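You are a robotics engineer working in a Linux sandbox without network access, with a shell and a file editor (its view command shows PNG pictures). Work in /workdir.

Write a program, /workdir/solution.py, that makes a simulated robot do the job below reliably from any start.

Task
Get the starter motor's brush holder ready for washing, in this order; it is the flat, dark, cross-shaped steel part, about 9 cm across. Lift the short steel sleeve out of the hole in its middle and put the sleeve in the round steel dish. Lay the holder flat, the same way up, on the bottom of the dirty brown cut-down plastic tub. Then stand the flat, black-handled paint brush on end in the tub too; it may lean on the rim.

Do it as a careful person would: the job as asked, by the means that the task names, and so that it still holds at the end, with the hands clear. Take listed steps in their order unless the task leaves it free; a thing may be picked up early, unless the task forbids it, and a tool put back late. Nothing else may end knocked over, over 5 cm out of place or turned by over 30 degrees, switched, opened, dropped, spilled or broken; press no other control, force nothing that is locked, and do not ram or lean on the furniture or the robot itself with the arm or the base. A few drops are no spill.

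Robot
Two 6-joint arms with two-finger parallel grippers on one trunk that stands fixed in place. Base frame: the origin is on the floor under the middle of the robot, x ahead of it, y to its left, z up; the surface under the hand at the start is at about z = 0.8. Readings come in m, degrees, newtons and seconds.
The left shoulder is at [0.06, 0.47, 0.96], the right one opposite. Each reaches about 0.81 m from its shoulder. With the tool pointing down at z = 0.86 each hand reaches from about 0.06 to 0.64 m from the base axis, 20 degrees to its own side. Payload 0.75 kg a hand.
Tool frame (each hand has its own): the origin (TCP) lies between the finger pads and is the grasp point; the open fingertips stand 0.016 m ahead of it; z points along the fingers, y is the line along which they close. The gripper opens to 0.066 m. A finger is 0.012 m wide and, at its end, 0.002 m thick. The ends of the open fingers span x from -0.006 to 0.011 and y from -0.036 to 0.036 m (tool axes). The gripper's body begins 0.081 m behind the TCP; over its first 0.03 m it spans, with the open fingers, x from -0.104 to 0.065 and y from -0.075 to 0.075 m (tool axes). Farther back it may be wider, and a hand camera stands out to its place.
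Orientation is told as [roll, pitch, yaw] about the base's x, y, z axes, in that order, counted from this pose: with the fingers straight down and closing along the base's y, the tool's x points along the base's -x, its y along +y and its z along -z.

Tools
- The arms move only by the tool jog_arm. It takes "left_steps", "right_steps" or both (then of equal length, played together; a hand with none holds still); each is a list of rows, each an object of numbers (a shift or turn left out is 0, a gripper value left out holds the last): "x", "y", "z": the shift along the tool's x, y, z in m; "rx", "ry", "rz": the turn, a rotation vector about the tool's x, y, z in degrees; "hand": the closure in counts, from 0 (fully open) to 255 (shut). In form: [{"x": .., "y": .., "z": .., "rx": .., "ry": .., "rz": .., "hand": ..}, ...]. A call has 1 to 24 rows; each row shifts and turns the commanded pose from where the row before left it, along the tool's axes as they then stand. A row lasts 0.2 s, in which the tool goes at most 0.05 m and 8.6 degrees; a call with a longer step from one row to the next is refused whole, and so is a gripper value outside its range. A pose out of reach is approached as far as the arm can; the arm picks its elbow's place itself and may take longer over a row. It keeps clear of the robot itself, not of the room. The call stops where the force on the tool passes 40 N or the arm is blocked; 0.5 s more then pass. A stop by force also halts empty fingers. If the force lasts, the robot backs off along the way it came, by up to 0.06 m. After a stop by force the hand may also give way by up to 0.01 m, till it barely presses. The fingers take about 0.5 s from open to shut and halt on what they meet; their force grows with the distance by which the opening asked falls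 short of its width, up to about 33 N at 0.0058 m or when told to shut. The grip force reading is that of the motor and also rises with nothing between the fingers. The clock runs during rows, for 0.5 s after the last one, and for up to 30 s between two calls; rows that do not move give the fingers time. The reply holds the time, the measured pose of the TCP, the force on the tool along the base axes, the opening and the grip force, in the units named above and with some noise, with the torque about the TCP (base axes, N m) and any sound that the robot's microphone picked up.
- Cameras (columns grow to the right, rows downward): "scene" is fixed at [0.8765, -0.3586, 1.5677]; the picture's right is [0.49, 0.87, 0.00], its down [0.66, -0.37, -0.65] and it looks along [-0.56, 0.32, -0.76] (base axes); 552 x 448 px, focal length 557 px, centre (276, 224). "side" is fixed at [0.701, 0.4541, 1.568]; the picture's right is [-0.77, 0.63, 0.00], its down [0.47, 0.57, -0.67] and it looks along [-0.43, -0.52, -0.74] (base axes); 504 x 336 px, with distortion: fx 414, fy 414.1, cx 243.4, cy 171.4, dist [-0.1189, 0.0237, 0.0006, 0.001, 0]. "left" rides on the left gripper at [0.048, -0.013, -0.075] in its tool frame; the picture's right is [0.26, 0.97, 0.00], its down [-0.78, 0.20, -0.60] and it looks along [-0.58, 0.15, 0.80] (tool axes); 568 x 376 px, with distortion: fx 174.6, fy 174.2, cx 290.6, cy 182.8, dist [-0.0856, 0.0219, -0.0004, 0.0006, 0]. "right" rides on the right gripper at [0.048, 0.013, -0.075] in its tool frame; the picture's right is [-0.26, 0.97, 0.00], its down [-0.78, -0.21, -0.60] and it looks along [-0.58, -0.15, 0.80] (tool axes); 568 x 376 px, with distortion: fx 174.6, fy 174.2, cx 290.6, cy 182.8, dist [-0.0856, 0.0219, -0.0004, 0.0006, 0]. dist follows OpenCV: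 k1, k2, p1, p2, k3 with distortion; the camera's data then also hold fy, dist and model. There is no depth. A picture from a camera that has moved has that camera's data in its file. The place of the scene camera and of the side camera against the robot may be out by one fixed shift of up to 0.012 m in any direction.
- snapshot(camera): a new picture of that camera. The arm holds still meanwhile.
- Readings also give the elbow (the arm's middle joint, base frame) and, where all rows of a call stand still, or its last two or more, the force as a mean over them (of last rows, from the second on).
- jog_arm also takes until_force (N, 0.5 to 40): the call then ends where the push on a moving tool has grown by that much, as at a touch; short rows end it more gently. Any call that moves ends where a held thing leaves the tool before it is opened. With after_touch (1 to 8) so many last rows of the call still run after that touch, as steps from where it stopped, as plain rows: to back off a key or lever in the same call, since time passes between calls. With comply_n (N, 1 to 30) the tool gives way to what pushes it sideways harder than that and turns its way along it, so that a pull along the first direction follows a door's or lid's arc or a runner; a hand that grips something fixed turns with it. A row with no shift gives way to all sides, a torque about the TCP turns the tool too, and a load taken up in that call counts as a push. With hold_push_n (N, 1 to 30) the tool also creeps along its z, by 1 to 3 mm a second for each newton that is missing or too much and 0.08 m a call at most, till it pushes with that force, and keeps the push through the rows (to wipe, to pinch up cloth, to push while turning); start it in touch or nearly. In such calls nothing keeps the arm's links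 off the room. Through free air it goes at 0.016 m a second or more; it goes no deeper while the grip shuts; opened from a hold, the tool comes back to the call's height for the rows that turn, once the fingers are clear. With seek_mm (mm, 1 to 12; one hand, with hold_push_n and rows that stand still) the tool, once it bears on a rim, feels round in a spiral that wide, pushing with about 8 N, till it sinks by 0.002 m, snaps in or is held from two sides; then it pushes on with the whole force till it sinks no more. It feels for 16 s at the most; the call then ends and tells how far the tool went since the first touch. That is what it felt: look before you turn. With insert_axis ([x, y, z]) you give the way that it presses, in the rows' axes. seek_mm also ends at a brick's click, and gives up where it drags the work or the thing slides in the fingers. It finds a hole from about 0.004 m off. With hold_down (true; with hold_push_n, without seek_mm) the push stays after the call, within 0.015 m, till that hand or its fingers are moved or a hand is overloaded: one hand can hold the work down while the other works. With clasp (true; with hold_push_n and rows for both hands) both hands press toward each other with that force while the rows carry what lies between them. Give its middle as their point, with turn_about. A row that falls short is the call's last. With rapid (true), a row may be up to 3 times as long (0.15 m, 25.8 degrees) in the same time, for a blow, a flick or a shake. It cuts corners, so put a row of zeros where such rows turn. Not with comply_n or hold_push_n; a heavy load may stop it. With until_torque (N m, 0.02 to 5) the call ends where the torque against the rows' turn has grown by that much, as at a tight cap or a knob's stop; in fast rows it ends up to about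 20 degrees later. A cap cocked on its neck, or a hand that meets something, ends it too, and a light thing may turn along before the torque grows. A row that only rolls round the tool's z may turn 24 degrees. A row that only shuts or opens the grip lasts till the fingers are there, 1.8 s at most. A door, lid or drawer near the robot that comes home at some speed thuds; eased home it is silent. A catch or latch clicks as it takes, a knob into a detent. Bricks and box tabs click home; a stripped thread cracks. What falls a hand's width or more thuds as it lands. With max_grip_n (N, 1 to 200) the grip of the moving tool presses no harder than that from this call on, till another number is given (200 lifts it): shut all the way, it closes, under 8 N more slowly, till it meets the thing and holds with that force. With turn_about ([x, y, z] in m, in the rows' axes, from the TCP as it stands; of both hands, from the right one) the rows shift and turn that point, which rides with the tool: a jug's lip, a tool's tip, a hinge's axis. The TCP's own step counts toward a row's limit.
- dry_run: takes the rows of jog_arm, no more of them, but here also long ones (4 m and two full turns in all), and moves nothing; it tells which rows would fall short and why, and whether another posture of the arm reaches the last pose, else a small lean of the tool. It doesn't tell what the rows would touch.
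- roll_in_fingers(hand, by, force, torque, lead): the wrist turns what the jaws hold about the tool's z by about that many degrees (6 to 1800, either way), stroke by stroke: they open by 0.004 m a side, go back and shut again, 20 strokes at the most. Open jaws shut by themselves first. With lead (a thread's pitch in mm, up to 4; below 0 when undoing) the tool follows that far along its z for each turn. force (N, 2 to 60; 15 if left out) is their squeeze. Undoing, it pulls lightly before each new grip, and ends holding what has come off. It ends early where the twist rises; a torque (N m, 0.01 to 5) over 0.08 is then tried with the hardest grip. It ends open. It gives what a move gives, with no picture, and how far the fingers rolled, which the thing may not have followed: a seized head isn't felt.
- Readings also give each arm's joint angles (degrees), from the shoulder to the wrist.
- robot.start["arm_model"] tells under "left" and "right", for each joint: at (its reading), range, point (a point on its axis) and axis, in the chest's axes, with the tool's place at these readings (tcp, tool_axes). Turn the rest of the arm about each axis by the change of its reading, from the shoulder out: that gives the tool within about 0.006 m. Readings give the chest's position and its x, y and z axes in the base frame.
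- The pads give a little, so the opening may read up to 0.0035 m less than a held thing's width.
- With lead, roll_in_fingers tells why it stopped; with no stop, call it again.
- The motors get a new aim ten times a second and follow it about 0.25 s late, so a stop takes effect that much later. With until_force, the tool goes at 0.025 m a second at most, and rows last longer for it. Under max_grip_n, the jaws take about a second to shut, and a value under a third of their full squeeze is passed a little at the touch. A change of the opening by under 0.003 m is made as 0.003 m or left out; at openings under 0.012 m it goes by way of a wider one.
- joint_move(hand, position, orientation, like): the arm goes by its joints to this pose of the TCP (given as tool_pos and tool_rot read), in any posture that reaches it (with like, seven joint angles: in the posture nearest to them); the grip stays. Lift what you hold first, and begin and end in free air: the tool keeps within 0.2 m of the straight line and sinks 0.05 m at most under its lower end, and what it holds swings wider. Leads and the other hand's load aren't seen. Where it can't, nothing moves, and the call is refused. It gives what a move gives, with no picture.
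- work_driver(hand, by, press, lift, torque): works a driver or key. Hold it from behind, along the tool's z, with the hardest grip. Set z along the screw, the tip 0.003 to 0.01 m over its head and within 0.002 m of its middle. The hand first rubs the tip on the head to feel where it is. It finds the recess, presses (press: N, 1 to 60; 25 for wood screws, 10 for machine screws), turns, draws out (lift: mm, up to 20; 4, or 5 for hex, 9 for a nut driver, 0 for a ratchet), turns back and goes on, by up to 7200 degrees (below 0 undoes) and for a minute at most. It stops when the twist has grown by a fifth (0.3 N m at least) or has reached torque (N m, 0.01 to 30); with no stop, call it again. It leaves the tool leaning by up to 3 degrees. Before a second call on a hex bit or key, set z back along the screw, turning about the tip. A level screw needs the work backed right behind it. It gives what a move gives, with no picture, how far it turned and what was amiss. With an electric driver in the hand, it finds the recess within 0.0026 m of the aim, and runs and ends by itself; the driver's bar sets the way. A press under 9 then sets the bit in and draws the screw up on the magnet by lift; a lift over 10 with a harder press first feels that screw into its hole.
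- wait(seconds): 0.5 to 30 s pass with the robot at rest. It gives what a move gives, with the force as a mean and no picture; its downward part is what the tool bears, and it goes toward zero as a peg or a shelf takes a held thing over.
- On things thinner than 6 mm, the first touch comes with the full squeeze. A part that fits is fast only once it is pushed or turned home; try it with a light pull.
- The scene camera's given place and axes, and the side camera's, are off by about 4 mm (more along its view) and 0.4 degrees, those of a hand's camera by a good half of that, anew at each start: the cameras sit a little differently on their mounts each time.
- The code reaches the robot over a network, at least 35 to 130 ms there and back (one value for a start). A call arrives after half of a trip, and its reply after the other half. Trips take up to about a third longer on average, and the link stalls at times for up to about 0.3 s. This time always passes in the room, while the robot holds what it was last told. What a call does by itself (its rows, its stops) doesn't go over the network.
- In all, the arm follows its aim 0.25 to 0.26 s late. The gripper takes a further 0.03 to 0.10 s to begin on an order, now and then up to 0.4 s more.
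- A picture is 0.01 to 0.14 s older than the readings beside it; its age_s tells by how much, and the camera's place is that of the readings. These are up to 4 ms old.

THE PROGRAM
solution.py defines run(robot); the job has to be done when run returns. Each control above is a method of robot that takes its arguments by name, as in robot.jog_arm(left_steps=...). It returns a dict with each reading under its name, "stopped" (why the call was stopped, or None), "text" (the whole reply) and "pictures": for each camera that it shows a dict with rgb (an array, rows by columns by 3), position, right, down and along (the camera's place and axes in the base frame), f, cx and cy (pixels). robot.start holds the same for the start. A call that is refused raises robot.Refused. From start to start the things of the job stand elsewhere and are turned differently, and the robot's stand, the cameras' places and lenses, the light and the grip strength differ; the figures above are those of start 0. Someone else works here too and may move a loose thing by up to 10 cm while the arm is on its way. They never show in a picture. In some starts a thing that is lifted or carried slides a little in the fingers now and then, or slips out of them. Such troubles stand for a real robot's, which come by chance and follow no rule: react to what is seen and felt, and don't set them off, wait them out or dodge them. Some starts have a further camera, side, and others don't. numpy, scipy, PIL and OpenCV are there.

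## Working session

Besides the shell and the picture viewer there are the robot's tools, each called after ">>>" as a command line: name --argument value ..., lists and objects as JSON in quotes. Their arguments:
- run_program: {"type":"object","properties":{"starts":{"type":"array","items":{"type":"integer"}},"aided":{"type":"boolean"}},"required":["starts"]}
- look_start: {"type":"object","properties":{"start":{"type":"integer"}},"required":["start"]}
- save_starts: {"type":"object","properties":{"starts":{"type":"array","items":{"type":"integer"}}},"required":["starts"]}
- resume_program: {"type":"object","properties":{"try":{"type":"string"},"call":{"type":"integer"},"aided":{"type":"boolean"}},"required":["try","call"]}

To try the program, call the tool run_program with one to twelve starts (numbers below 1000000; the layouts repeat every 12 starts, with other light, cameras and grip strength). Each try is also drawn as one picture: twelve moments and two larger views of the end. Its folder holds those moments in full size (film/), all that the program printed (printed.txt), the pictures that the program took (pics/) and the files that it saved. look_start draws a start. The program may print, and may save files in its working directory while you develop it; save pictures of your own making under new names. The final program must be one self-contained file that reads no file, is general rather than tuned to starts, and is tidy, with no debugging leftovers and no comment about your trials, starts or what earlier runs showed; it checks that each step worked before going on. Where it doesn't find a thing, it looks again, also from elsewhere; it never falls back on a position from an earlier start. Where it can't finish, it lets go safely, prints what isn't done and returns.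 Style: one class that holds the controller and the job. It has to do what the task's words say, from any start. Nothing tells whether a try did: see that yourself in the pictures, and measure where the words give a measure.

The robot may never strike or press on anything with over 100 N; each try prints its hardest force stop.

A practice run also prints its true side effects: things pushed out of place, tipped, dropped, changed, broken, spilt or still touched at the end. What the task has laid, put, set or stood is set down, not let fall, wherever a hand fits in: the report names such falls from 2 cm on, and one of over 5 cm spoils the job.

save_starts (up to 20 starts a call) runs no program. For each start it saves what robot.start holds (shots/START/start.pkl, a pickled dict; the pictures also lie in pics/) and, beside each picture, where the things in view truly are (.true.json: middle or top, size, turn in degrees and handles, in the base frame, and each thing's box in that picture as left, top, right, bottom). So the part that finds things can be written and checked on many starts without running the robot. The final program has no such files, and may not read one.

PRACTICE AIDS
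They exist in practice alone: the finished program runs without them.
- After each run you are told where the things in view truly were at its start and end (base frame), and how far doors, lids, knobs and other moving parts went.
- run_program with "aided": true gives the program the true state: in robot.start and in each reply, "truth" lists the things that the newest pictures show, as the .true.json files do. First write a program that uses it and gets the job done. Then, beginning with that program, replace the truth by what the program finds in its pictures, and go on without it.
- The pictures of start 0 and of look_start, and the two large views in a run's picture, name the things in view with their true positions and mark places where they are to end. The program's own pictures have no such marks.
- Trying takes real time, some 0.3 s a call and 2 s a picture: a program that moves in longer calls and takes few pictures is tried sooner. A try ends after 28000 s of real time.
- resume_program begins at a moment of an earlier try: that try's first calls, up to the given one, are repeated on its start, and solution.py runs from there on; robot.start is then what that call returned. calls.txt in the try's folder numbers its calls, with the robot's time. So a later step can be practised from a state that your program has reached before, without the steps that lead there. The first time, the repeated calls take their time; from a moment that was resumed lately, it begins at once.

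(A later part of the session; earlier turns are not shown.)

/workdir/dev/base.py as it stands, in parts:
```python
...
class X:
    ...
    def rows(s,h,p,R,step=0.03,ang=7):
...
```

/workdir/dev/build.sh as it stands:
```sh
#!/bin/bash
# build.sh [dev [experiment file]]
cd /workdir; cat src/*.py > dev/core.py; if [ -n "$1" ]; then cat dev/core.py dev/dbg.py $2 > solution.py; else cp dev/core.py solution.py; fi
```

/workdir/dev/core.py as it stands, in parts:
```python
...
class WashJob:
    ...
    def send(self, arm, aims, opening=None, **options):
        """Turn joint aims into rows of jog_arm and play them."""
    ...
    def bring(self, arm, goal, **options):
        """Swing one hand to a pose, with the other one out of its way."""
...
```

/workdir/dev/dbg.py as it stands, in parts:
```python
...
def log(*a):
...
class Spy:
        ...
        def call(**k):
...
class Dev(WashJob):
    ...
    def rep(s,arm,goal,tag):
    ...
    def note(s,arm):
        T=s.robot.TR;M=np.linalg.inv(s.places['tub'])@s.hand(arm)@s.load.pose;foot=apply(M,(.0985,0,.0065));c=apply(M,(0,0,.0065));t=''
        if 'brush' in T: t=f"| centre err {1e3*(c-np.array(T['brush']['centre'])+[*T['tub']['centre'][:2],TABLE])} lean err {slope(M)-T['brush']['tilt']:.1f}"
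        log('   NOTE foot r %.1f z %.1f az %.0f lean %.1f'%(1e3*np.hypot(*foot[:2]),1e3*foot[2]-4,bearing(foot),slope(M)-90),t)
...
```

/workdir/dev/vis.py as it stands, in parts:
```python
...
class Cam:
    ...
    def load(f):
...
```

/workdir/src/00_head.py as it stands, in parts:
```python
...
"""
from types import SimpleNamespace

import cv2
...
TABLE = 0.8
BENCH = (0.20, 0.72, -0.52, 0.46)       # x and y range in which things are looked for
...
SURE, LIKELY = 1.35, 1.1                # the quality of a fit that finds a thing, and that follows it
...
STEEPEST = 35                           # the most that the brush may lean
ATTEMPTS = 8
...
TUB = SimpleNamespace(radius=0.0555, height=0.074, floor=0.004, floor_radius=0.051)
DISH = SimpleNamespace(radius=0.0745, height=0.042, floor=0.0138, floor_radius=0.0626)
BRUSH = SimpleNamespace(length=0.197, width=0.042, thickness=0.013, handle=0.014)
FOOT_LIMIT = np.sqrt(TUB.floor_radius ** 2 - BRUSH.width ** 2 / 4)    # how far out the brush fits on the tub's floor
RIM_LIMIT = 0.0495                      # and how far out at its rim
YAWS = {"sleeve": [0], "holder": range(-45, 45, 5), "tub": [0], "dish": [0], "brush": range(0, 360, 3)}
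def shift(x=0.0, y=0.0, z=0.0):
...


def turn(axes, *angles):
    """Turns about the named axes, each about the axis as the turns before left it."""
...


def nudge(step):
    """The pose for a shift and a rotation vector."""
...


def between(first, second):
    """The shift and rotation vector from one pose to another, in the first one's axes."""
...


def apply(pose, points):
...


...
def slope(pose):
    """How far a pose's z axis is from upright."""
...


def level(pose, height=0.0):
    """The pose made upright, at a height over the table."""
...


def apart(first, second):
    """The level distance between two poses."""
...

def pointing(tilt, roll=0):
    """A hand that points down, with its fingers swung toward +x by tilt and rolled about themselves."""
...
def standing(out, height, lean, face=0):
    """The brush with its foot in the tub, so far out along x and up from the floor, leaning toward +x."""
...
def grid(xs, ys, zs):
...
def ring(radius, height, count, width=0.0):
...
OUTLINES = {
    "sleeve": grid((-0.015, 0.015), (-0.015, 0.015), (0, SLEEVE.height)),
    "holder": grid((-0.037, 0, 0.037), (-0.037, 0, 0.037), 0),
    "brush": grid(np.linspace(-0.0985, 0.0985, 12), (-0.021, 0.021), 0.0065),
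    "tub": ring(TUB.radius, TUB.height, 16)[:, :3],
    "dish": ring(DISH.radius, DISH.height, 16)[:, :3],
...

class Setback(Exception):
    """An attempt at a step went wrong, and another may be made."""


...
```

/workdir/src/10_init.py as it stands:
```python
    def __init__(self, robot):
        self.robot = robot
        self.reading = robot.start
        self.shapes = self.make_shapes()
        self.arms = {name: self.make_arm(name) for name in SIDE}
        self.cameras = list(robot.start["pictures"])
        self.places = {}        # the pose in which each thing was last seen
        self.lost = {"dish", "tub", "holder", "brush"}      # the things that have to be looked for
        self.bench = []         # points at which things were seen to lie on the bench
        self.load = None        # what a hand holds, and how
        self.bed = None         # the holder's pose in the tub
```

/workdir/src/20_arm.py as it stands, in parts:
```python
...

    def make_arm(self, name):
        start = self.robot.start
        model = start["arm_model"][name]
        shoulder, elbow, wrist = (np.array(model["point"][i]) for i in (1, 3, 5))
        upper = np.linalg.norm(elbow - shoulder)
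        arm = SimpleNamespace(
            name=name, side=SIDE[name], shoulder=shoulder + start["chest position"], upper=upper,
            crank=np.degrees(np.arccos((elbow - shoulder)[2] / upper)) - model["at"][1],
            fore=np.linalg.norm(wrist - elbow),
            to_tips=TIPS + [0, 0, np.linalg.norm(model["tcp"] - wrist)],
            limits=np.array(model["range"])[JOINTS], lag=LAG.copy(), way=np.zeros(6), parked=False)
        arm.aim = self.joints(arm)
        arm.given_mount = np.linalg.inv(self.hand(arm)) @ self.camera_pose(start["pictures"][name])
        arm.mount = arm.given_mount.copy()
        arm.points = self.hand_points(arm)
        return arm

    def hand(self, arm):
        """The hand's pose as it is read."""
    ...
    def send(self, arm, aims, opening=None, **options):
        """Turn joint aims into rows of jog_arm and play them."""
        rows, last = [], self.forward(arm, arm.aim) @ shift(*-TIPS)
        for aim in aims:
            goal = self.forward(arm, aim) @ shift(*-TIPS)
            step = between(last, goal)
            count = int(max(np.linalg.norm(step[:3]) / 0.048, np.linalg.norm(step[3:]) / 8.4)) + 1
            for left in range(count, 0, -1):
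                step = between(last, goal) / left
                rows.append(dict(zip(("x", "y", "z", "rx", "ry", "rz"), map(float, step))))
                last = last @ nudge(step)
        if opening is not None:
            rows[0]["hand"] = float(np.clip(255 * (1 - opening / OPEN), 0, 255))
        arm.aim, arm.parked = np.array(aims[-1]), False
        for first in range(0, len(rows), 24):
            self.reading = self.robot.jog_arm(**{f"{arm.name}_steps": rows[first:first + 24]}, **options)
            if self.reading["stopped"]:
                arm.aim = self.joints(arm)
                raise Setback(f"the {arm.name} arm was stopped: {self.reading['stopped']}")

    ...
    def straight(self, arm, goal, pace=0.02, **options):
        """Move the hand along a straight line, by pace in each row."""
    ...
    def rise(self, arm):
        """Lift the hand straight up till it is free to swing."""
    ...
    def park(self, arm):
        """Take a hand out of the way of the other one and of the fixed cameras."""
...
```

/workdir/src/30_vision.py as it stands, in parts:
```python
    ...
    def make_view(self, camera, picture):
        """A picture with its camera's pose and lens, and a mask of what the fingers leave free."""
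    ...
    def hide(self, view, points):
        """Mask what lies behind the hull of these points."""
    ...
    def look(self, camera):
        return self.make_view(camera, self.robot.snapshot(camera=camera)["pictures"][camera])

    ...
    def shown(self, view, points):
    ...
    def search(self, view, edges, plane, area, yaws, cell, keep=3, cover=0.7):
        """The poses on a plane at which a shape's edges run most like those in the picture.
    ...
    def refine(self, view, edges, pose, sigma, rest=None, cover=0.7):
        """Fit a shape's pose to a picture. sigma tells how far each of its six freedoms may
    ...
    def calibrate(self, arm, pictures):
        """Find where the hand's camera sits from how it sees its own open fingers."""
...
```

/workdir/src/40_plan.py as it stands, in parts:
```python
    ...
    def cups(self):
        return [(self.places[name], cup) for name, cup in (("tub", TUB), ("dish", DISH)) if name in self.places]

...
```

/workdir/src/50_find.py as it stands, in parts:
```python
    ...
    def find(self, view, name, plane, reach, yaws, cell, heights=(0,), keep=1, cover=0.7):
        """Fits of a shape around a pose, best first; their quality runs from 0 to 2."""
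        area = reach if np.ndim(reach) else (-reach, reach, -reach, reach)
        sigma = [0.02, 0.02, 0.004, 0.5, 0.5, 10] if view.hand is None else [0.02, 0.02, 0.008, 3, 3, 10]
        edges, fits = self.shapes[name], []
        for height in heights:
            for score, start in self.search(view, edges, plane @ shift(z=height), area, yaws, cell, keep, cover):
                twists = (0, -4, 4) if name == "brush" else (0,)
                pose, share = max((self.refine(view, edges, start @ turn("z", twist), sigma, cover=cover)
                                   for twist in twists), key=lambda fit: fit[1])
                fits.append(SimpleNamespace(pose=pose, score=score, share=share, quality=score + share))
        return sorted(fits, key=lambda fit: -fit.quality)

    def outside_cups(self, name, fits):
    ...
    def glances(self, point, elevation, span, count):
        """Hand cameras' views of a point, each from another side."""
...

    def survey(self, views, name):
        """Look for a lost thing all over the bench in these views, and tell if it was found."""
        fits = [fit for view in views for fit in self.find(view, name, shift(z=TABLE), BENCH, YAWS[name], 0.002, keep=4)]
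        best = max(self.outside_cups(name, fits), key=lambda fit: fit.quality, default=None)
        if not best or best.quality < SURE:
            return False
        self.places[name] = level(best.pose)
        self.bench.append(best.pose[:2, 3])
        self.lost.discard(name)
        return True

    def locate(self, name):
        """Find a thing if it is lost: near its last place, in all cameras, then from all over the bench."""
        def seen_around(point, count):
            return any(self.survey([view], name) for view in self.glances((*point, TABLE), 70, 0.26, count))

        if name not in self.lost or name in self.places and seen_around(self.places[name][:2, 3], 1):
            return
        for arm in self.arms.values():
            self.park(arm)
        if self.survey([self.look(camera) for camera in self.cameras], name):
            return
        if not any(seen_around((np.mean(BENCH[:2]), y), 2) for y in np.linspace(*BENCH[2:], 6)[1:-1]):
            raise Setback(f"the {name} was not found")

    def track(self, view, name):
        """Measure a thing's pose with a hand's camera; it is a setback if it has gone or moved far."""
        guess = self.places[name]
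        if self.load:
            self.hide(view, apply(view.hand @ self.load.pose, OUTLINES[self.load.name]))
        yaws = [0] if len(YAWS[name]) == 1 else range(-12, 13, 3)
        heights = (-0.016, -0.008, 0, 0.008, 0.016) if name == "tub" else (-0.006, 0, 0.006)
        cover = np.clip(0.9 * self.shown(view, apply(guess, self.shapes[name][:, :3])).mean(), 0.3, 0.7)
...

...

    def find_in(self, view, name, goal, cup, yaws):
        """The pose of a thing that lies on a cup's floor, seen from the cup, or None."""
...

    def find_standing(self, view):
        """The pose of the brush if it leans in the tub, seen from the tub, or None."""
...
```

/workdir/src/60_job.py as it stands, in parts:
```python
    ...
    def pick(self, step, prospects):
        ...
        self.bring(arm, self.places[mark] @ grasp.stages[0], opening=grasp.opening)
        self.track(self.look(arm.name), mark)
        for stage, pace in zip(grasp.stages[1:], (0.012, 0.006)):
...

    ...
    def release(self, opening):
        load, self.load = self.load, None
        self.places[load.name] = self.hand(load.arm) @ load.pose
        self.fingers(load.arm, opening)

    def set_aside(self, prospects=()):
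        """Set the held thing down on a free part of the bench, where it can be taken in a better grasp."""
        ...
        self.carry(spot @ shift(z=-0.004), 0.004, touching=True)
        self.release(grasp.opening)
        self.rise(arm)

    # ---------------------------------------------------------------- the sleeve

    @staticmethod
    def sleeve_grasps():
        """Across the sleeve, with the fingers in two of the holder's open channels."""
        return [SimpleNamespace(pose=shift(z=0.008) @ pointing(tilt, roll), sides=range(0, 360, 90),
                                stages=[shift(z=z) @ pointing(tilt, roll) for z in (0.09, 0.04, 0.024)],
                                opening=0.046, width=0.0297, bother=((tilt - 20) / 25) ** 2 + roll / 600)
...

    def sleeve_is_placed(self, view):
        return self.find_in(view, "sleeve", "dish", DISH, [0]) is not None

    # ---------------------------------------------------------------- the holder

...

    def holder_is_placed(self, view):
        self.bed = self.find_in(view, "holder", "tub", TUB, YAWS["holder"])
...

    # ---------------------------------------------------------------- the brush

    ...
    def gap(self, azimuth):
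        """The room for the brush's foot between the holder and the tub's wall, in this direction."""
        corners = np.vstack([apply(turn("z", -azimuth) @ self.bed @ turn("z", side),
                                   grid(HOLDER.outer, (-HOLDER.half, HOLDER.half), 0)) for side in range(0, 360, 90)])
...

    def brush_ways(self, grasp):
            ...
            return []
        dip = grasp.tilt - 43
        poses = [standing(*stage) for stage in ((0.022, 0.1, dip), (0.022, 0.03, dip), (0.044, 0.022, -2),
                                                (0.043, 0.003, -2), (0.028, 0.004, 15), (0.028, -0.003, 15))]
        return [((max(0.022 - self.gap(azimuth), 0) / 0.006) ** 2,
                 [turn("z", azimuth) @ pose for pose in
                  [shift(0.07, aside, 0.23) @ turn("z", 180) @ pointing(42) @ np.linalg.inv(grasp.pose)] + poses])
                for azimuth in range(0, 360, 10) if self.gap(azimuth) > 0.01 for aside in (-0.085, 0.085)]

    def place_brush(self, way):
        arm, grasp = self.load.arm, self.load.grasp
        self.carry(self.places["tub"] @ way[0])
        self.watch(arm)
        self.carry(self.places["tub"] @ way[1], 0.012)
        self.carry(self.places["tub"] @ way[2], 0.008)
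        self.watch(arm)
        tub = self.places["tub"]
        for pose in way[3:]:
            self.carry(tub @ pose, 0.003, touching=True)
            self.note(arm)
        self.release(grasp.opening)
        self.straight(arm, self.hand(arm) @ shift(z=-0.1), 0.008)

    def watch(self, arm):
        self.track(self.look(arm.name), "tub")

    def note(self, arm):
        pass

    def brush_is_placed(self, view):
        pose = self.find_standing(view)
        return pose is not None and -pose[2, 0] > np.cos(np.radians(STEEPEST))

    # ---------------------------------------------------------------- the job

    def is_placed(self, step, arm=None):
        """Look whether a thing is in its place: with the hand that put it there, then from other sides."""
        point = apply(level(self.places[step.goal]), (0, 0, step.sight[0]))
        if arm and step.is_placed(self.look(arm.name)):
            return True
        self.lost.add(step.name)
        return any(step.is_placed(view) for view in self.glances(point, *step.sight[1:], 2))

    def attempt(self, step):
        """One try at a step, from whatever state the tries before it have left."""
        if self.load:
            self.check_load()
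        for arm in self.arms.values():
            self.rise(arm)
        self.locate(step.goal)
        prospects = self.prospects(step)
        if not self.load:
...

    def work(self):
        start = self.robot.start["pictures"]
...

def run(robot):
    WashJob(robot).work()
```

```bash
cd /workdir && python - <<'E'
p='src/50_find.py';s=open(p).read()
s=s.replace('''        sigma = [0.02, 0.02, 0.004, 0.5, 0.5, 10] if view.hand is None else [0.02, 0.02, 0.008, 3, 3, 10]
''','''        tilt = 0.3 if view.hand is None or name == "brush" else 3      # the brush's outline hides its tilt
        sigma = [0.02, 0.02, 0.004 if view.hand is None else 0.008, tilt, tilt, 10]
''')
open(p,'w').write(s)
p='src/60_job.py';s=open(p).read()
s=s.replace('''(0.044, 0.022, -2),
                                                (0.043, 0.003, -2), (0.028, 0.004, 15), (0.028, -0.003, 15))]''','''(0.047, 0.024, -5),
                                                (0.046, 0.002, -5), (0.032, 0.004, 14), (0.032, -0.003, 14))]''')
open(p,'w').write(s)
E
grep -B9 -A12 "SETBACK the right arm" runs/014_start34/log.txt | sed -E 's/ +/ /g' | cut -c1-150; echo; grep -B8 -A16 "SETBACK the tub is" runs/014_start37/log.txt | sed -E 's/ +/ /g; s/ q \[.*//' | cut -c1-120
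```

```text
 35 straight r t66 at [486. 21. 801.] err [-0.4 2.4 7.7] [0.5 0.6 0.1] q [ 56. 61. 42. -23. 63. -112.] F [-18.9, -25.0, 7.0] w 0.0342 
 TRUE holder [0.464, 0.032, 0.807] yaw -91.0 tilt 0 z [0.801, 0.814]
 37 grip 0.000 r t70 at [486. 22. 802.] err [-0.1 1.1 1.3] [0.2 0. 0. ] q [ 56. 60. 41. -23. 63. -112.] F [11.0, 15.0, 0.3] w 0.0166 
 TRUE holder [0.466, 0.024, 0.823] yaw -91.0 tilt 1 z [0.815, 0.831]
 38 straight r t73 at [488. 14. 818.] err [-1. -1.8 -5.3] [-0.4 -0.3 -0.1] q [ 55. 59. 40. -22. 66. -114.] F [-3.2, -2.6, -9.9] w 0.0166 
 TRUE holder [0.465, 0.02, 0.901] yaw -92.0 tilt 2 z [0.893, 0.909]
 39 straight r t75 at [486. 12. 896.] err [ -1.6 -2. -10.5] [-0.6 -0.2 -0.3] q [ 56. 57. 30. -21. 79. -119.] F [-14.5, -20.7, -6.5] w 0.0166 
 TRUE holder [0.465, 0.019, 0.91] yaw -93.0 tilt 2 z [0.902, 0.918]
 40 straight r t77 at [486. 12. 905.] err [ 0.2 -0.6 -1.4] [0.2 0.3 0.1] q [ 56. 57. 29. -21. 80. -119.] F [3.4, 4.9, 0.9] w 0.0166 stopped in row 3 (
SETBACK the right arm was stopped: stopped in row 3 (right hand): the force on the tool passed its limit at 40 N (the readings are from after the stop
ATTEMPT holder
 TRUE holder [0.51, -0.097, 0.911] yaw -72.0 tilt 5 z [0.9, 0.922]
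 41 swing r t79 at [ 530. -100. 910.] err [-0.3 1.8 4.3] [0.7 0.6 0.7] q [ 43. 32. 76. -19. 46. -141.] F [16.6, 17.4, -1.7] w 0.0166 
 42 look right
 find tub r0.03 0.71/0.92 [ 511.7 -110.9 796.1] yaw -0.4 slope 0.4 next [] 0.1s
 TRUE holder [0.512, -0.1, 0.892] yaw -72.0 tilt 5 z [0.881, 0.903]
 43 straight r t81 at [ 534. -104. 892.] err [0.8 1.4 9.4] [1.1 0.8 0.6] q [ 42. 33. 78. -19. 42. -141.] F [3.4, 3.8, 5.1] w 0.0166 
 44 look right
 find tub r0.03 0.87/1.00 [ 513.3 -112.6 797.2] yaw -0.4 slope 0.7 next [] 0.1s
 TRUE holder [0.517, -0.1, 0.84] yaw -71.0 tilt 5 z [0.83, 0.851]
 45 straight r t84 at [ 539. -106. 840.] err [-2.2 0.2 1.8] [ 0.2 0.2 -0. ] q [ 42. 38. 79. -21. 38. -139.] F [3.4, 3.6, 5.7] w 0.0166 
 TRUE holder [0.519, -0.102, 0.813] yaw -71.0 tilt 5 z [0.804, 0.822]

 73 straight r t147 at [ 529. -152. 948.] err [ 3.5 -0.8 7.8] [ 0.3 -0.5 -1. ]
 NOTE foot r 27.2 z 5.2 az -87 lean 15.5 | centre err [ 6.9 -5.8 3.1] lean err -0.5
 TRUE brush [0.518, -0.138, 0.9] yaw 82.0 tilt 108 z [0.803, 0.996]
 75 grip 0.040 r t151 at [ 531. -152. 948.] err [ 1.6 -0. -0.3] [0.3 0.2 0.3]
 76 straight r t154 at [ 513. -249. 946.] err [1. 0.8 0.4] [ 0.5 -0.1 -0. ]
 77 look right
 find tub r0.03 0.28/0.76 [548.5 -97.3 817.5] yaw -0.2 slope 3.0 next [0.83, 0.72] 0.1s
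 find tub r0.14 0.27/0.68 [547.8 -56.2 815.4] yaw -0.1 slope 3.6 next [0.91, 0.67] 0.0s
SETBACK the tub is not where it was
ATTEMPT brush
 79 swing r t161 at [483. -93. 951.] err [0.6 1.1 2.1] [ 0.8 0.1 -0.5]
 80 look right
 find tub rall 0.59/0.90 [522.5 -90.6 797.5] yaw 0.0 slope 3.3 next [1.35, 0.99] 0.1s
PLAN brush right side 0 tilt 35 flip 1 pick 0.02 place 0.37
 81 swing r t166 at [ 511. -258. 884.] err [1.5 0.3 3.1] [ 0.4 -0.5 -0.2]
 82 look right
 find brush r0.03 0.42/0.78 [ 538.3 -132.4 919.4] yaw 79.9 slope 111.9 next [] 0.2s
 find brush r0.14 0.41/0.78 [ 538.3 -132.6 919.3] yaw 79.9 slope 111.8 next [1.1, 0.9] 0.7s
 83 straight r t170 at [ 528. -196. 918.] err [ 2.5 -1.4 2.8] [ 0.3 -0. 0. ]
 84 look right
 find brush r0.03 0.38/0.72 [ 535.7 -133.8 916. ] yaw 83.1 slope 110.5 next [] 0.2s
 find brush r0.14 0.38/0.47 [ 524.6 -144.1 964.3] yaw 140.5 slope 112.7 next [0.84, 0.83] 0.6s
SETBACK the brush is not where it was
ATTEMPT brush
 85 straight r t174 at [ 529. -196. 1045.] err [ 0.8 -0.7 1. ] [ 0.1 -0.1 -0.4]
```

```bash
cd /workdir && python - <<'E'
p='src/50_find.py';s=open(p).read()
old=s[s.index("    def track(self"):s.index("    def find_standing(")]
new='''    def sight(self, view, name):
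        """Measure a thing's pose with a hand's camera, and tell if it was anywhere near its last place."""
        guess = self.places[name]
        if self.load:
            self.hide(view, apply(view.hand @ self.load.pose, OUTLINES[self.load.name]))
        yaws = [0] if len(YAWS[name]) == 1 else range(-12, 13, 3)
        heights = (-0.016, -0.008, 0, 0.008, 0.016) if name == "tub" else (-0.006, 0, 0.006)
        cover = np.clip(0.9 * self.shown(view, apply(guess, self.shapes[name][:, :3])).mean(), 0.3, 0.7)
        fits = self.find(view, name, guess, 0.03, yaws, 0.0012, heights, cover=cover)
        if not fits or fits[0].quality < SURE:
            fits += self.outside_cups(name, self.find(view, name, guess, 0.14, YAWS[name], 0.0018, keep=3))
        return self.accept(name, fits, LIKELY)

    def track(self, arm, name):
        """Look at a thing that a hand closes in on; it is a setback if it has gone or moved far."""
        guess = self.places[name]
        if not self.sight(self.look(arm.name), name):
            raise Setback(f"the {name} is not where it was")
        step = between(guess, self.places[name])
        if np.hypot(*step[:2]) > 0.04 or abs(step[5]) > 20:
            raise Setback(f"the {name} has been moved")

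    def hide_wall(self, view, place, cup):
        """Mask what a cup's near wall hides."""
        rim, foot = (apply(place, ring(cup.radius, z, 32)[:, :3]) for z in (cup.height, 0))
        free = view.free.copy()
        self.hide(view, rim)
        mouth = free - view.free
        self.hide(view, np.vstack([rim, foot]))
        view.free |= mouth

    def find_lying(self, view, name, place, cup):
        """Fits of a thing on a cup's floor."""
        floor = place @ shift(z=cup.floor)
        return [fit for fit in self.find(view, name, floor, cup.floor_radius, YAWS[name], 0.0012, keep=3)
                if apart(fit.pose, floor) < cup.floor_radius - 0.01]

'''
s=s.replace(old,new)
old=s[s.index("    def find_standing("):]
new='''    def find_standing(self, view, name, place, cup):
        """Fits of the brush as it may lean on the tub's rim."""
        edges, starts = self.shapes[name], []
        for azimuth, lean, face in grid(range(0, 360, 15), (8, 15, 26, 40, 52), (0, 180)):
            out = RIM_LIMIT - BRUSH.thickness / 2 - (cup.height - cup.floor) * np.tan(np.radians(lean))
            pose = place @ turn("z", azimuth) @ standing(out, 0, lean, face)
            eye = apply(np.linalg.inv(pose), view.pose[:3, 3])
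            if eye[2] > 0.45 * np.linalg.norm(eye):
                starts += self.search(view, edges, pose, (-0.005, 0.005, -0.014, 0.014), range(-12, 13, 3), 0.0015, 1, 0.6)
        fits = [self.refine(view, edges, start, [0.002, 0.006, 0.002, 5, 4, 5], cover=0.6)
                for _, start in sorted(starts, key=lambda start: -start[0])[:12]]
        return [SimpleNamespace(pose=pose, quality=score + share) for pose, share in fits
                for score, _ in self.search(view, edges, pose, (-0.001, 0.001) * 2, [0], 0.001, 1, 0.6)]
'''
s=s.replace(old,new)
old=s[s.index("    def survey("):s.index("    def locate(")]
new='''    def accept(self, name, fits, least):
        """Take the best fit for a thing's place if it is good enough, else count the thing as lost."""
        best = max(fits, key=lambda fit: fit.quality, default=None)
        if not best or best.quality < least:
            self.lost.add(name)
            return False
        self.places[name] = best.pose
        self.lost.discard(name)
        return True

    def survey(self, views, name):
        """Look for a thing all over the bench in these views, and tell if it was found."""
        fits = [fit for view in views for fit in self.find(view, name, shift(z=TABLE), BENCH, YAWS[name], 0.002, keep=4)]
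        if not self.accept(name, self.outside_cups(name, fits), SURE):
            return False
        self.places[name] = level(self.places[name])
        self.bench.append(self.places[name][:2, 3])
        return True

'''
s=s.replace(old,new)
open(p,'w').write(s)

p='src/60_job.py';s=open(p).read()
s=s.replace("self.track(self.look(arm.name), ","self.track(arm, ")
s=s.replace('''    def sleeve_is_placed(self, view):
        return self.find_in(view, "sleeve", "dish", DISH, [0]) is not None

''','')
old=s[s.index("    def holder_is_placed"):s.index("    # ---------------------------------------------------------------- the brush")]
s=s.replace(old,'''    @staticmethod
    def lies_flat(pose):
        return abs(pose[2, 3] - TUB.floor) < 0.012 and slope(pose) < 10

''')
s=s.replace('turn("z", -azimuth) @ self.bed @','turn("z", -azimuth) @ self.inside["holder"] @')
old=s[s.index("        dip = grasp.tilt - 43"):s.index("    # ---------------------------------------------------------------- the job")]
new='''        dip = grasp.tilt - 43
        poses = [standing(*stage) for stage in ((0.022, 0.1, dip), (0.022, 0.03, dip), (0.047, 0.024, -5),
                                                (0.046, 0.002, -5), (0.032, 0.004, 14), (0.032, -0.003, 14))]

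        def outside(out, aside, height, tilt):
            return [shift(out, aside, height) @ turn("z", 180) @ pointing(tilt) @ np.linalg.inv(grasp.pose)]

        return [((max(0.022 - self.gap(azimuth), 0) / 0.006) ** 2,
                 [turn("z", azimuth) @ pose for pose in outside(0.07, aside, 0.23, 42) + poses + outside(0.155, 0, 0.19, 60)])
                for azimuth in range(0, 360, 10) if self.gap(azimuth) > 0.01 for aside in (-0.085, 0.085)]

    def place_brush(self, way):
        arm, grasp = self.load.arm, self.load.grasp
        self.carry(self.places["tub"] @ way[0])
        self.track(arm, "tub")
        self.carry(self.places["tub"] @ way[1], 0.012)
        self.carry(self.places["tub"] @ way[2], 0.008)
        self.track(arm, "tub")
        tub = self.places["tub"]
        for pose in way[3:-1]:
            self.carry(tub @ pose, 0.003, touching=True)
        self.release(grasp.opening)
        self.straight(arm, self.hand(arm) @ shift(z=-0.06), 0.008)
        self.straight(arm, tub @ way[-1] @ grasp.pose, 0.01)

    @staticmethod
    def stands_up(pose):
        return -pose[2, 0] > np.cos(np.radians(STEEPEST))

'''
s=s.replace(old,new)
old=s[s.index("    def is_placed(self"):s.index("    def attempt(")]
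new='''    def is_placed(self, step, arm=None):
        """Look whether a thing is in its place: with the hand that put it there, then from other sides."""
        name, cup = step.name, CUPS[step.goal]
        height, elevation, span = step.outlook
        point = apply(level(self.places[step.goal]), (0, 0, height))
        for view in chain([self.look(arm.name)] if arm else [], self.glances(point, elevation, span, 3)):
            if self.sight(view, step.goal):
                place = self.places[step.goal]
                self.hide_wall(view, place, cup)
                if self.accept(name, step.find(view, name, place, cup), LIKELY):
                    self.inside[name] = np.linalg.inv(place) @ self.places[name]
                    if step.is_right(self.inside[name]):
                        return True
        return False

'''
s=s.replace(old,new)
s=s.replace('''        self.places[load.name] = self.hand(load.arm) @ load.pose
        self.fingers''','''        self.places[load.name] = self.hand(load.arm) @ load.pose
        self.lost.add(load.name)
        self.fingers''')
s=s.replace('''        self.release(grasp.opening)
        self.rise(arm)
''','''        self.release(grasp.opening)
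        self.lost.discard(name)
        self.rise(arm)
''')
old=s[s.index("    def work(self"):s.index("def run(robot)")]
new='''    def achieve(self, action, *arguments):
        """Try something till it works, and tell if it did."""
        for _ in range(ATTEMPTS):
            try:
                action(*arguments)
                return True
            except Setback as setback:
                print(f"Setback: {setback}.")
        return False

    def withdraw(self):
        """Set down what is still held, and take both hands clear."""
        for arm in self.arms.values():
            self.rise(arm)
        if self.load:
            self.set_aside()
        for arm in self.arms.values():
            self.park(arm)

    def work(self):
        start = self.robot.start["pictures"]
        for arm in self.arms.values():
            self.calibrate(arm, [start[arm.name]])
        views = [self.make_view(camera, start[camera]) for camera in self.cameras]
        for name in ("dish", "tub", "holder", "brush"):
            self.survey(views, name)
        steps = [Step("sleeve", "dish", self.sleeve_grasps, self.sleeve_ways, self.place_sleeve,
                      (0.02, 70, 0.2), self.find_lying, lambda pose: True),
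                 Step("holder", "tub", self.holder_grasps, self.holder_ways, self.place_holder,
                      (0.04, 72, 0.17), self.find_lying, self.lies_flat),
                 Step("brush", "tub", self.brush_grasps, self.brush_ways, self.place_brush,
                      (0.1, 35, 0.26), self.find_standing, self.stands_up)]
        while steps and self.achieve(self.attempt, steps[0]):
            steps.pop(0)
        self.achieve(self.withdraw)
        for step in steps:
            print(f"Not done: the {step.name} is not in its place in the {step.goal}.")


'''
s=s.replace(old,new)
open(p,'w').write(s)

p='src/00_head.py';s=open(p).read()
s=s.replace("from types import SimpleNamespace\n","from collections import namedtuple\nfrom itertools import chain\nfrom types import SimpleNamespace\n")
s=s.replace("BRUSH = SimpleNamespace(",'CUPS = {"tub": TUB, "dish": DISH}\nBRUSH = SimpleNamespace(')
s=s.replace('''class Setback(Exception):''','''# A step puts the thing name into the cup goal: by one of its grasps, along one of its ways, which place follows.
# It is checked from an outlook (height of the point looked at, elevation, distance) by find and is_right.
Step = namedtuple("Step", "name goal grasps ways place outlook find is_right")


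class Setback(Exception):''')
open(p,'w').write(s)
p='src/10_init.py';s=open(p).read()
s=s.replace("        self.bed = None         # the holder's pose in the tub\n","        self.inside = {}        # the pose of each thing that was seen in a cup, seen from that cup\n")
open(p,'w').write(s)
p='src/40_plan.py';s=open(p).read()
s=s.replace('''for name, cup in (("tub", TUB), ("dish", DISH)) if name''','for name, cup in CUPS.items() if name')
open(p,'w').write(s)
p='src/20_arm.py';s=open(p).read()
s=s.replace('''            self.reading = self.robot.jog_arm(**{f"{arm.name}_steps": rows[first:first + 24]}, **options)
            if self.reading["stopped"]:''','''            self.reading = self.call(self.robot.jog_arm, **{f"{arm.name}_steps": rows[first:first + 24]}, **options)
            if self.reading["stopped"]:''')
s=s.replace('''    def make_arm(self, name):''','''    def call(self, control, **arguments):
        try:
            return control(**arguments)
        except self.robot.Refused as refusal:
            raise Setback(f"a call was refused: {refusal}") from refusal

    def make_arm(self, name):''')
open(p,'w').write(s)
p='src/30_vision.py';s=open(p).read()
s=s.replace("self.robot.snapshot(camera=camera)[","self.call(self.robot.snapshot, camera=camera)[")
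open(p,'w').write(s)

p='dev/dbg.py';s=open(p).read()
old=s[s.index("    def find_in(s"):s.index("    def note(s")]
s=s.replace(old,'''    def find_standing(s,v,n,place,cup):
        F=super().find_standing(v,n,place,cup);f=max(F,key=lambda f:f.quality,default=None)
        if f: p=np.linalg.inv(place)@f.pose;log('   STANDING',f"lean {np.degrees(np.arccos(-p[2,0])):.1f} q {f.quality:.2f} centre {apply(p,(0,0,.0065))*1e3}")
        return F
    def is_placed(s,step,arm=None):
        r=super().is_placed(step,arm);log('   PLACED',step.name,r);return r
''')
old=s[s.index("    def watch(s"):s.index("    def attempt(s")]
s=s.replace(old,'''    def track(s,arm,name):
        super().track(arm,name)
        if s.load and s.load.name=='brush': s.note(arm)
    def carry(s,pose,pace=None,**k):
        super().carry(pose,pace,**k)
        if s.load.name=='brush' and pace==.003: s.note(s.load.arm)
''')
s=s.replace('t=f"| centre err','t=f"| centre err')
open(p,'w').write(s)
E
sed -i 's/ STANDING (False|lean \[0-9.\]\*).\*\/\\1\//  *STANDING lean ([0-9]*)[0-9.]* q ([0-9.]*).*\/L\\1q\\2\//' dev/sm.sh; cat > dev/sm.sh <<'E'
#!/bin/bash
# sm.sh run-prefix : one line per try
for d in /workdir/runs/$1_*; do echo "$(basename $d): $(grep -E "SETBACK|PLAN|STANDING" $d/log.txt | sed -E 's/ +/ /g; s/SETBACK the /!/; s/was stopped.*/stop/; s/PLAN (.)[a-z]* (.)[a-z]* side [0-9]* tilt ([-0-9]*) flip (.) pick ([0-9.]*) place ([0-9.inf]*)/\1\2\3f\4(\5,\6)/; s/ STANDING lean ([0-9]*)[0-9.]* q ([0-9.]*).*/L\1q\2/' | uniq -c | sed -E 's/^ *1 //; s/^ *([0-9]+) /\1x/' | tr '\n' ';' | cut -c1-${2:-400})"; done
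E
dev/build.sh dev; python -c "
import sys;sys.path.insert(0,'dev');import core"; grep -B12 "SETBACK the brush has been moved" runs/014_start34/log.txt | grep -E "TRUE|find" | cut -c1-110; grep "find brush rall" runs/014_start34/log.txt | cut -c1-110
```

```text
      find tub r0.03 0.87/1.00 [ 505.3 -102.4  797.4] yaw -0.3 slope 4.7 next [] 0.1s
      find holder r0.051 0.64/0.97 [516.4 -96.2 799.8] yaw 13.6 slope 4.9 next [0.93, 0.91] 0.1s
      find brush r0.03 0.75/0.95 [ 414.1 -267.3  796.9] yaw 26.2 slope 2.1 next [] 0.2s
      find brush rall 0.47/0.61 [257.7  -9.6 798.7] yaw 110.1 slope 0.0 next [1.05, 1.0] 3.2s
      find brush rall 0.52/0.98 [ 392.7 -270.7  775.5] yaw 27.7 slope 2.7 next [1.2, 1.15] 3.6s
      find brush rall 0.77/0.92 [ 408.  -307.6  800.8] yaw 31.7 slope 3.2 next [1.14, 0.97] 3.7s
      find brush rall 0.66/0.87 [ 421.7 -286.1  797.3] yaw 31.8 slope 0.3 next [1.06, 1.05] 1.9s
```

```bash
cd /workdir && cat > dev/e9.py <<'E'

LAY=[(.438,-.294),(.525,-.328),(.349,-.359),(.313,-.278),(.496,-.145),(.441,-.352),(.361,-.272),(.372,-.276),(.469,-.268),(.432,-.306),(.418,-.274),(.386,-.168)]
FAULTS=FAULTLIST
class Faulty(Dev):
    def __init__(s,r):
        super().__init__(r);c=r.TR['brush']['centre'];k=int(np.argmin([np.hypot(c[0]-x,c[1]-y) for x,y in LAY]));s.faults=list(FAULTS.get(k,[]));log('FAULTS',k,s.faults)
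    def due(s,when):
        f=(s.load.name,when) if s.load else None
        if f in s.faults: s.faults.remove(f);log('FAULT',f);return True
    def drop(s):
        a=s.load.arm;s.send(a,[a.aim]*4,s.load.grasp.width+.008);s.send(a,[a.aim]*7,0);s.rep(a,s.hand(a),'dropped')
    def carry(s,pose,pace=None,**k):
        a=s.load.arm
        if pace is None and s.due('lift'): s.drop()
        elif pace is None and s.due('carry'):
            h=s.hand(a);g=pose@np.linalg.inv(s.load.pose);m=h@nudge(between(h,g)*.45);s.bring(a,m);s.drop()
        elif pace==.004 and s.due('low'): s.straight(a,pose@np.linalg.inv(s.load.pose),pace,**k);s.drop()
        elif pace in(.008,.01,.012) and s.due('over'): s.drop()
        super().carry(pose,pace,**k)
    def place_brush(s,way):
        if s.due('topple'):
            R=way[-2]@np.linalg.inv(standing(0.032,-0.003,14));way=way[:-3]+[R@standing(.04,-.003,-5)]+way[-1:]
        super().place_brush(way)
    def attempt(s,step):
        if STOP and not s.faults and step.name==STOP: raise SystemExit
        super().attempt(step)
def run(robot):
    s=Faulty(Spy(robot))
    try: s.work()
    except SystemExit: pass
    s.look('scene')
E
cat > dev/fb.sh <<'E'
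#!/bin/bash
# fb.sh "{layout:[(name,when)]}" stopstep
cd /workdir; (echo "FAULTLIST=$1"; echo "STOP='$2'"; cat dev/e9.py) > /tmp/e9.py; dev/build.sh dev /tmp/e9.py
E
chmod +x dev/fb.sh; dev/fb.sh "{0:[('brush','topple')],2:[('brush','topple')],11:[('brush','topple')],3:[('holder','low'),('brush','carry')],5:[('holder','carry'),('brush','over')],7:[('holder','over'),('brush','low')]}" none
```

```text
(no output)
```

>>> run_program --starts '[48,50,47,51,53,55]' --aided true

```text
start 48: the program ran to its end; ended at 221 s after 103 calls; force stops 0; side effects: none; picture: runs/015_start48/film.png
truly, at the start (base frame, m): keeper sleeve middle [0.41, -0.05, 0.809], turned -90.0 degrees; dish top [0.421, 0.183, 0.814], turned -64.0 degrees; brush holder middle [0.41, -0.05, 0.806], turned -90.0 degrees; wash tub top [0.55, -0.03, 0.804], turned -90.0 degrees; paint brush middle [0.438, -0.294, 0.806], turned -6.0 degrees; cut-down tub middle [0.55, -0.03, 0.837], turned -90.0 degrees; steel parts dish middle [0.421, 0.183, 0.821], turned -64.0 degrees
truly, at the end (base frame, m): keeper sleeve middle [0.421, 0.181, 0.823], turned -60.0 degrees; dish top [0.421, 0.183, 0.814], turned -64.0 degrees; brush holder middle [0.546, -0.051, 0.81], turned -60.0 degrees; wash tub top [0.538, -0.044, 0.804], turned -90.0 degrees; paint brush middle [0.539, 0.008, 0.883], turned -94.0 degrees; cut-down tub middle [0.538, -0.044, 0.837], turned -90.0 degrees; steel parts dish middle [0.421, 0.183, 0.821], turned -64.0 degrees
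truly, parts that move: centre plate turns from 0 (shut) to 360 (open) degrees: 0 at the start, 0 to 0 on the way, 0 at the end; shift fork turns from 0 (shut) to 22 (open) degrees: -0 at the start, -0 to -0 on the way, -0 at the end; drive pinion slides from 0 (shut) to 15 (open) mm: -0 at the start, -0 to -0 on the way, -0 at the end; tester switch turns from -18 (shut) to 18 (open) degrees: -17.9 at the start, -17.9 to -17.9 on the way, -17.9 at the end; spring coil slides from 0 (shut) to 5 (open) mm: 0 at the start, 0 to 0 on the way, 0 at the end; spray trigger turns from 0 (shut) to 16 (open) degrees: -0 at the start, -0 to -0 on the way, -0 at the end
Setback: the brush was not seen in its place.
Setback: the right arm was stopped: stopped in row 7 (right hand): the held thing left the tool; the commanded pose is now the measured one.
Setback: the brush slipped out of the fingers.

start 50: the program ran to its end; ended at 341 s after 159 calls; force stops 2, the hardest at 40 N; side effects: none; picture: runs/015_start50/film.png
truly, at the start (base frame, m): keeper sleeve middle [0.36, -0.1, 0.809], turned -90.0 degrees; dish top [0.332, 0.104, 0.814], turned -26.0 degrees; brush holder middle [0.36, -0.1, 0.806], turned -90.0 degrees; wash tub top [0.5, -0.08, 0.804], turned -90.0 degrees; paint brush middle [0.349, -0.359, 0.806], turned 153.0 degrees; cut-down tub middle [0.5, -0.08, 0.837], turned -90.0 degrees; steel parts dish middle [0.332, 0.104, 0.821], turned -26.0 degrees
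truly, at the end (base frame, m): keeper sleeve middle [0.335, 0.103, 0.823], turned -30.0 degrees; dish top [0.332, 0.104, 0.814], turned -26.0 degrees; brush holder middle [0.5, -0.08, 0.81], turned -86.0 degrees; wash tub top [0.487, -0.078, 0.804], turned -90.0 degrees; paint brush middle [0.415, -0.239, 0.806], turned 179.0 degrees; cut-down tub middle [0.487, -0.078, 0.837], turned -90.0 degrees; steel parts dish middle [0.332, 0.104, 0.821], turned -26.0 degrees; carbon brush middle [0.628, -0.358, 0.811], turned -80.0 degrees; scrap of emery cloth middle [0.612, -0.265, 0.806], its own corners [[0.596, -0.222, 0.805], [0.592, -0.307, 0.807], [0.629, -0.308, 0.806], [0.632, -0.224, 0.807]], 94% lying open; carbon brush middle [0.64, -0.322, 0.811], turned 10.0 degrees
truly, parts that move: centre plate turns from 0 (shut) to 360 (open) degrees: 0 at the start, 0 to 0 on the way, 0 at the end; shift fork turns from 0 (shut) to 22 (open) degrees: -0 at the start, -0 to -0 on the way, -0 at the end; drive pinion slides from 0 (shut) to 15 (open) mm: -0 at the start, -0 to -0 on the way, -0 at the end; tester switch turns from -18 (shut) to 18 (open) degrees: -17.9 at the start, -17.9 to -17.9 on the way, -17.9 at the end; spray trigger turns from 0 (shut) to 16 (open) degrees: -0 at the start, -0 to -0 on the way, -0 at the end; spring coil slides from 0 (shut) to 5 (open) mm: 0 at the start, 0 to 0 on the way, 0 at the end
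Setback: the brush was not seen in its place.
Setback: the fingers missed the brush.
Setback: the right arm was stopped: stopped in row 7 (right hand): the force on the tool passed its limit at 40 N (the readings are from after the stop); the commanded pose is now the measured one.
Setback: the right arm was stopped: stopped in row 4 (right hand): the force on the tool passed its limit at 40 N (the readings are from after the stop); the commanded pose is now the measured one.
Setback: the tub is not where it was.
Setback: the tub is not where it was.
Setback: the tub is not where it was.
Setback: the tub is not where it was.
Not done: the brush is not in its place in the tub.

start 47: the program ran to its end; ended at 278 s after 129 calls; force stops 0; side effects: none; picture: runs/015_start47/film.png
truly, at the start (base frame, m): keeper sleeve middle [0.41, 0.0, 0.809], turned -90.0 degrees; dish top [0.345, 0.269, 0.814], turned 178.0 degrees; brush holder middle [0.41, 0.0, 0.806], turned -90.0 degrees; wash tub top [0.55, 0.02, 0.804], turned -90.0 degrees; paint brush middle [0.386, -0.168, 0.806], turned -56.0 degrees; cut-down tub middle [0.55, 0.02, 0.837], turned -90.0 degrees; steel parts dish middle [0.345, 0.269, 0.821], turned 178.0 degrees
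truly, at the end (base frame, m): keeper sleeve middle [0.344, 0.265, 0.823], turned -63.0 degrees; dish top [0.345, 0.269, 0.814], turned 178.0 degrees; brush holder middle [0.531, -0.004, 0.81], turned -115.0 degrees; wash tub top [0.52, 0.003, 0.804], turned -82.0 degrees; paint brush middle [0.473, -0.015, 0.901], turned 14.0 degrees; cut-down tub middle [0.52, 0.003, 0.837], turned -82.0 degrees; steel parts dish middle [0.345, 0.269, 0.821], turned 178.0 degrees
truly, parts that move: centre plate turns from 0 (shut) to 360 (open) degrees: 0 at the start, 0 to 0 on the way, 0 at the end; shift fork turns from 0 (shut) to 22 (open) degrees: -0 at the start, -0 to -0 on the way, -0 at the end; drive pinion slides from 0 (shut) to 15 (open) mm: -0 at the start, -0 to -0 on the way, -0 at the end; spring coil slides from 0 (shut) to 5 (open) mm: 0 at the start, 0 to 0 on the way, 0 at the end; spray trigger turns from 0 (shut) to 16 (open) degrees: -0 at the start, -0 to -0 on the way, -0 at the end
Setback: the holder has been moved.
Setback: the brush was not seen in its place.
Setback: the brush has to be taken in another grasp.

start 51: the program ran to its end; ended at 271 s after 126 calls; force stops 0; side effects: none; picture: runs/015_start51/film.png
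truly, at the start (base frame, m): keeper sleeve middle [0.36, -0.05, 0.809], turned -90.0 degrees; dish top [0.436, 0.213, 0.814], turned 16.0 degrees; brush holder middle [0.36, -0.05, 0.806], turned -90.0 degrees; wash tub top [0.5, -0.03, 0.804], turned -90.0 degrees; paint brush middle [0.313, -0.278, 0.806], turned -156.0 degrees; cut-down tub middle [0.5, -0.03, 0.837], turned -90.0 degrees; steel parts dish middle [0.436, 0.213, 0.821], turned 16.0 degrees; scrap of emery cloth middle [0.612, -0.215, 0.806], its own corners [[0.596, -0.172, 0.805], [0.592, -0.257, 0.807], [0.629, -0.258, 0.806], [0.632, -0.174, 0.807]], 94% lying open; starter armature middle [0.691, -0.11, 0.834], turned -131.0 degrees; carbon brush middle [0.64, -0.272, 0.811], turned 10.0 degrees; carbon brush middle [0.628, -0.308, 0.811], turned -80.0 degrees; solenoid plunger middle [0.672, -0.205, 0.813], turned -80.0 degrees; taped carton middle [0.655, 0.013, 0.818], turned -89.0 degrees; shift fork middle [0.717, -0.088, 0.868], turned to -0.0 degrees (shut 0.0, open 22.0); centre plate middle [0.707, -0.091, 0.839], turned to 0.0 degrees (shut 0.0, open 360.0)
truly, at the end (base frame, m): keeper sleeve middle [0.433, 0.211, 0.823], turned -58.0 degrees; dish top [0.436, 0.213, 0.814], turned 16.0 degrees; brush holder middle [0.507, -0.035, 0.81], turned -57.0 degrees; wash tub top [0.499, -0.044, 0.804], turned -90.0 degrees; paint brush middle [0.49, -0.09, 0.901], turned 66.0 degrees; cut-down tub middle [0.499, -0.044, 0.837], turned -90.0 degrees; steel parts dish middle [0.436, 0.213, 0.821], turned 16.0 degrees; tester switch middle [0.618, 0.482, 0.824], turned to -17.9 degrees (shut -18.0, open 18.0); carbon brush middle [0.628, -0.308, 0.811], turned -80.0 degrees; scrap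 of emery cloth middle [0.612, -0.215, 0.806], its own corners [[0.596, -0.172, 0.805], [0.592, -0.257, 0.807], [0.629, -0.258, 0.806], [0.632, -0.174, 0.807]], 94% lying open; carbon brush middle [0.64, -0.272, 0.811], turned 10.0 degrees
truly, parts that move: shift fork turns from 0 (shut) to 22 (open) degrees: -0 at the start, -0 to -0 on the way, -0 at the end; centre plate turns from 0 (shut) to 360 (open) degrees: 0 at the start, 0 to 0 on the way, 0 at the end; drive pinion slides from 0 (shut) to 15 (open) mm: -0 at the start, -0 to -0 on the way, -0 at the end; tester switch turns from -18 (shut) to 18 (open) degrees: -17.9 at the start, -17.9 to -17.9 on the way, -17.9 at the end; spring coil slides from 0 (shut) to 5 (open) mm: 0 at the start, 0 to 0 on the way, 0 at the end; spray trigger turns from 0 (shut) to 16 (open) degrees: -0 at the start, -0 to -0 on the way, -0 at the end
Setback: the holder slipped out of the fingers.
Setback: the brush slipped out of the fingers.

start 53: the program ran to its end; ended at 417 s after 191 calls; force stops 0; side effects: none; picture: runs/015_start53/film.png
truly, at the start (base frame, m): keeper sleeve middle [0.36, -0.1, 0.809], turned -90.0 degrees; dish top [0.352, 0.123, 0.814], turned -78.0 degrees; brush holder middle [0.36, -0.1, 0.806], turned -90.0 degrees; wash tub top [0.5, -0.08, 0.804], turned -90.0 degrees; paint brush middle [0.441, -0.352, 0.806], turned 62.0 degrees; cut-down tub middle [0.5, -0.08, 0.837], turned -90.0 degrees; steel parts dish middle [0.352, 0.123, 0.821], turned -78.0 degrees; scrap of emery cloth middle [0.612, -0.265, 0.806], its own corners [[0.596, -0.222, 0.805], [0.592, -0.307, 0.807], [0.629, -0.308, 0.806], [0.632, -0.224, 0.807]], 94% lying open
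truly, at the end (base frame, m): keeper sleeve middle [0.35, 0.124, 0.823], turned -79.0 degrees; dish top [0.351, 0.124, 0.814], turned -79.0 degrees; brush holder middle [0.505, -0.068, 0.81], turned -117.0 degrees; wash tub top [0.501, -0.08, 0.804], turned -89.0 degrees; paint brush middle [0.513, -0.128, 0.879], turned 106.0 degrees; cut-down tub middle [0.501, -0.08, 0.837], turned -89.0 degrees; steel parts dish middle [0.351, 0.124, 0.821], turned -79.0 degrees; carbon brush middle [0.628, -0.358, 0.811], turned -80.0 degrees; scrap of emery cloth middle [0.612, -0.265, 0.806], its own corners [[0.596, -0.222, 0.805], [0.592, -0.307, 0.807], [0.629, -0.308, 0.806], [0.632, -0.224, 0.807]], 94% lying open; carbon brush middle [0.64, -0.322, 0.811], turned 10.0 degrees
truly, parts that move: centre plate turns from 0 (shut) to 360 (open) degrees: 0 at the start, 0 to 0 on the way, 0 at the end; shift fork turns from 0 (shut) to 22 (open) degrees: -0 at the start, -0 to -0 on the way, -0 at the end; drive pinion slides from 0 (shut) to 15 (open) mm: -0 at the start, -0 to -0 on the way, -0 at the end; tester switch turns from -18 (shut) to 18 (open) degrees: -17.9 at the start, -17.9 to -17.9 on the way, -17.9 at the end; spring coil slides from 0 (shut) to 5 (open) mm: 0 at the start, 0 to 0 on the way, 0 at the end
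Setback: the holder has been moved.
Setback: the right arm was stopped: stopped in row 9 (right hand): the held thing left the tool; the commanded pose is now the measured one.
Setback: the holder slipped out of the fingers.
Setback: the holder slipped out of the fingers.
Setback: the brush slipped out of the fingers.
Setback: the brush has to be taken in another grasp.
Setback: the brush was not seen in its place.
Setback: neither hand can get at the brush.
Setback: neither hand can get at the brush.
Setback: neither hand can get at the brush.
Setback: neither hand can get at the brush.
Setback: neither hand can get at the brush.
Not done: the brush is not in its place in the tub.

start 55: the program ran to its end; ended at 462 s after 259 calls; force stops 0; side effects: brush holder tipped; brush holder was dropped, not set down; brush holder doesn't lie flat; brush holder was let fall 7 cm into its place; picture: runs/015_start55/film.png
truly, at the start (base frame, m): keeper sleeve middle [0.36, -0.1, 0.809], turned -90.0 degrees; dish top [0.393, 0.114, 0.814], turned 24.0 degrees; brush holder middle [0.36, -0.1, 0.806], turned -90.0 degrees; paint brush middle [0.372, -0.276, 0.806], turned -81.0 degrees; cut-down tub middle [0.5, -0.08, 0.837], turned -90.0 degrees; steel parts dish middle [0.393, 0.114, 0.821], turned 24.0 degrees
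truly, at the end (base frame, m): keeper sleeve middle [0.393, 0.112, 0.823], turned -73.0 degrees; dish top [0.393, 0.114, 0.814], turned 24.0 degrees; brush holder middle [0.477, -0.088, 0.836], turned -50.0 degrees; paint brush middle [0.372, -0.276, 0.806], turned -81.0 degrees; cut-down tub middle [0.499, -0.08, 0.837], turned -90.0 degrees; steel parts dish middle [0.393, 0.114, 0.821], turned 24.0 degrees; tester switch middle [0.618, 0.432, 0.824], turned to -17.9 degrees (shut -18.0, open 18.0); carbon brush middle [0.628, -0.358, 0.811], turned -80.0 degrees; scrap of emery cloth middle [0.612, -0.265, 0.806], its own corners [[0.596, -0.222, 0.805], [0.592, -0.307, 0.807], [0.629, -0.308, 0.806], [0.632, -0.224, 0.807]], 94% lying open; carbon brush middle [0.64, -0.322, 0.811], turned 10.0 degrees
truly, parts that move: centre plate turns from 0 (shut) to 360 (open) degrees: 0 at the start, 0 to 0 on the way, 0 at the end; shift fork turns from 0 (shut) to 22 (open) degrees: -0 at the start, -0 to -0 on the way, -0 at the end; drive pinion slides from 0 (shut) to 15 (open) mm: -0 at the start, -0 to -0 on the way, -0 at the end; spring coil slides from 0 (shut) to 5 (open) mm: 0 at the start, 0 to 0 on the way, 0 at the end; tester switch turns from -18 (shut) to 18 (open) degrees: -17.9 at the start, -17.9 to -17.9 on the way, -17.9 at the end; growler switch turns from -18 (shut) to 18 (open) degrees: -17.9 at the start, -17.9 to -17.9 on the way, -17.9 at the end
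Setback: the holder slipped out of the fingers.
Setback: the holder was not found.
Setback: the holder was not found.
Setback: the holder was not found.
Setback: the holder was not found.
Setback: the holder was not found.
Setback: the holder was not found.
Setback: the holder was not found.
Not done: the holder is not in its place in the tub.
Not done: the brush is not in its place in the tub.
```

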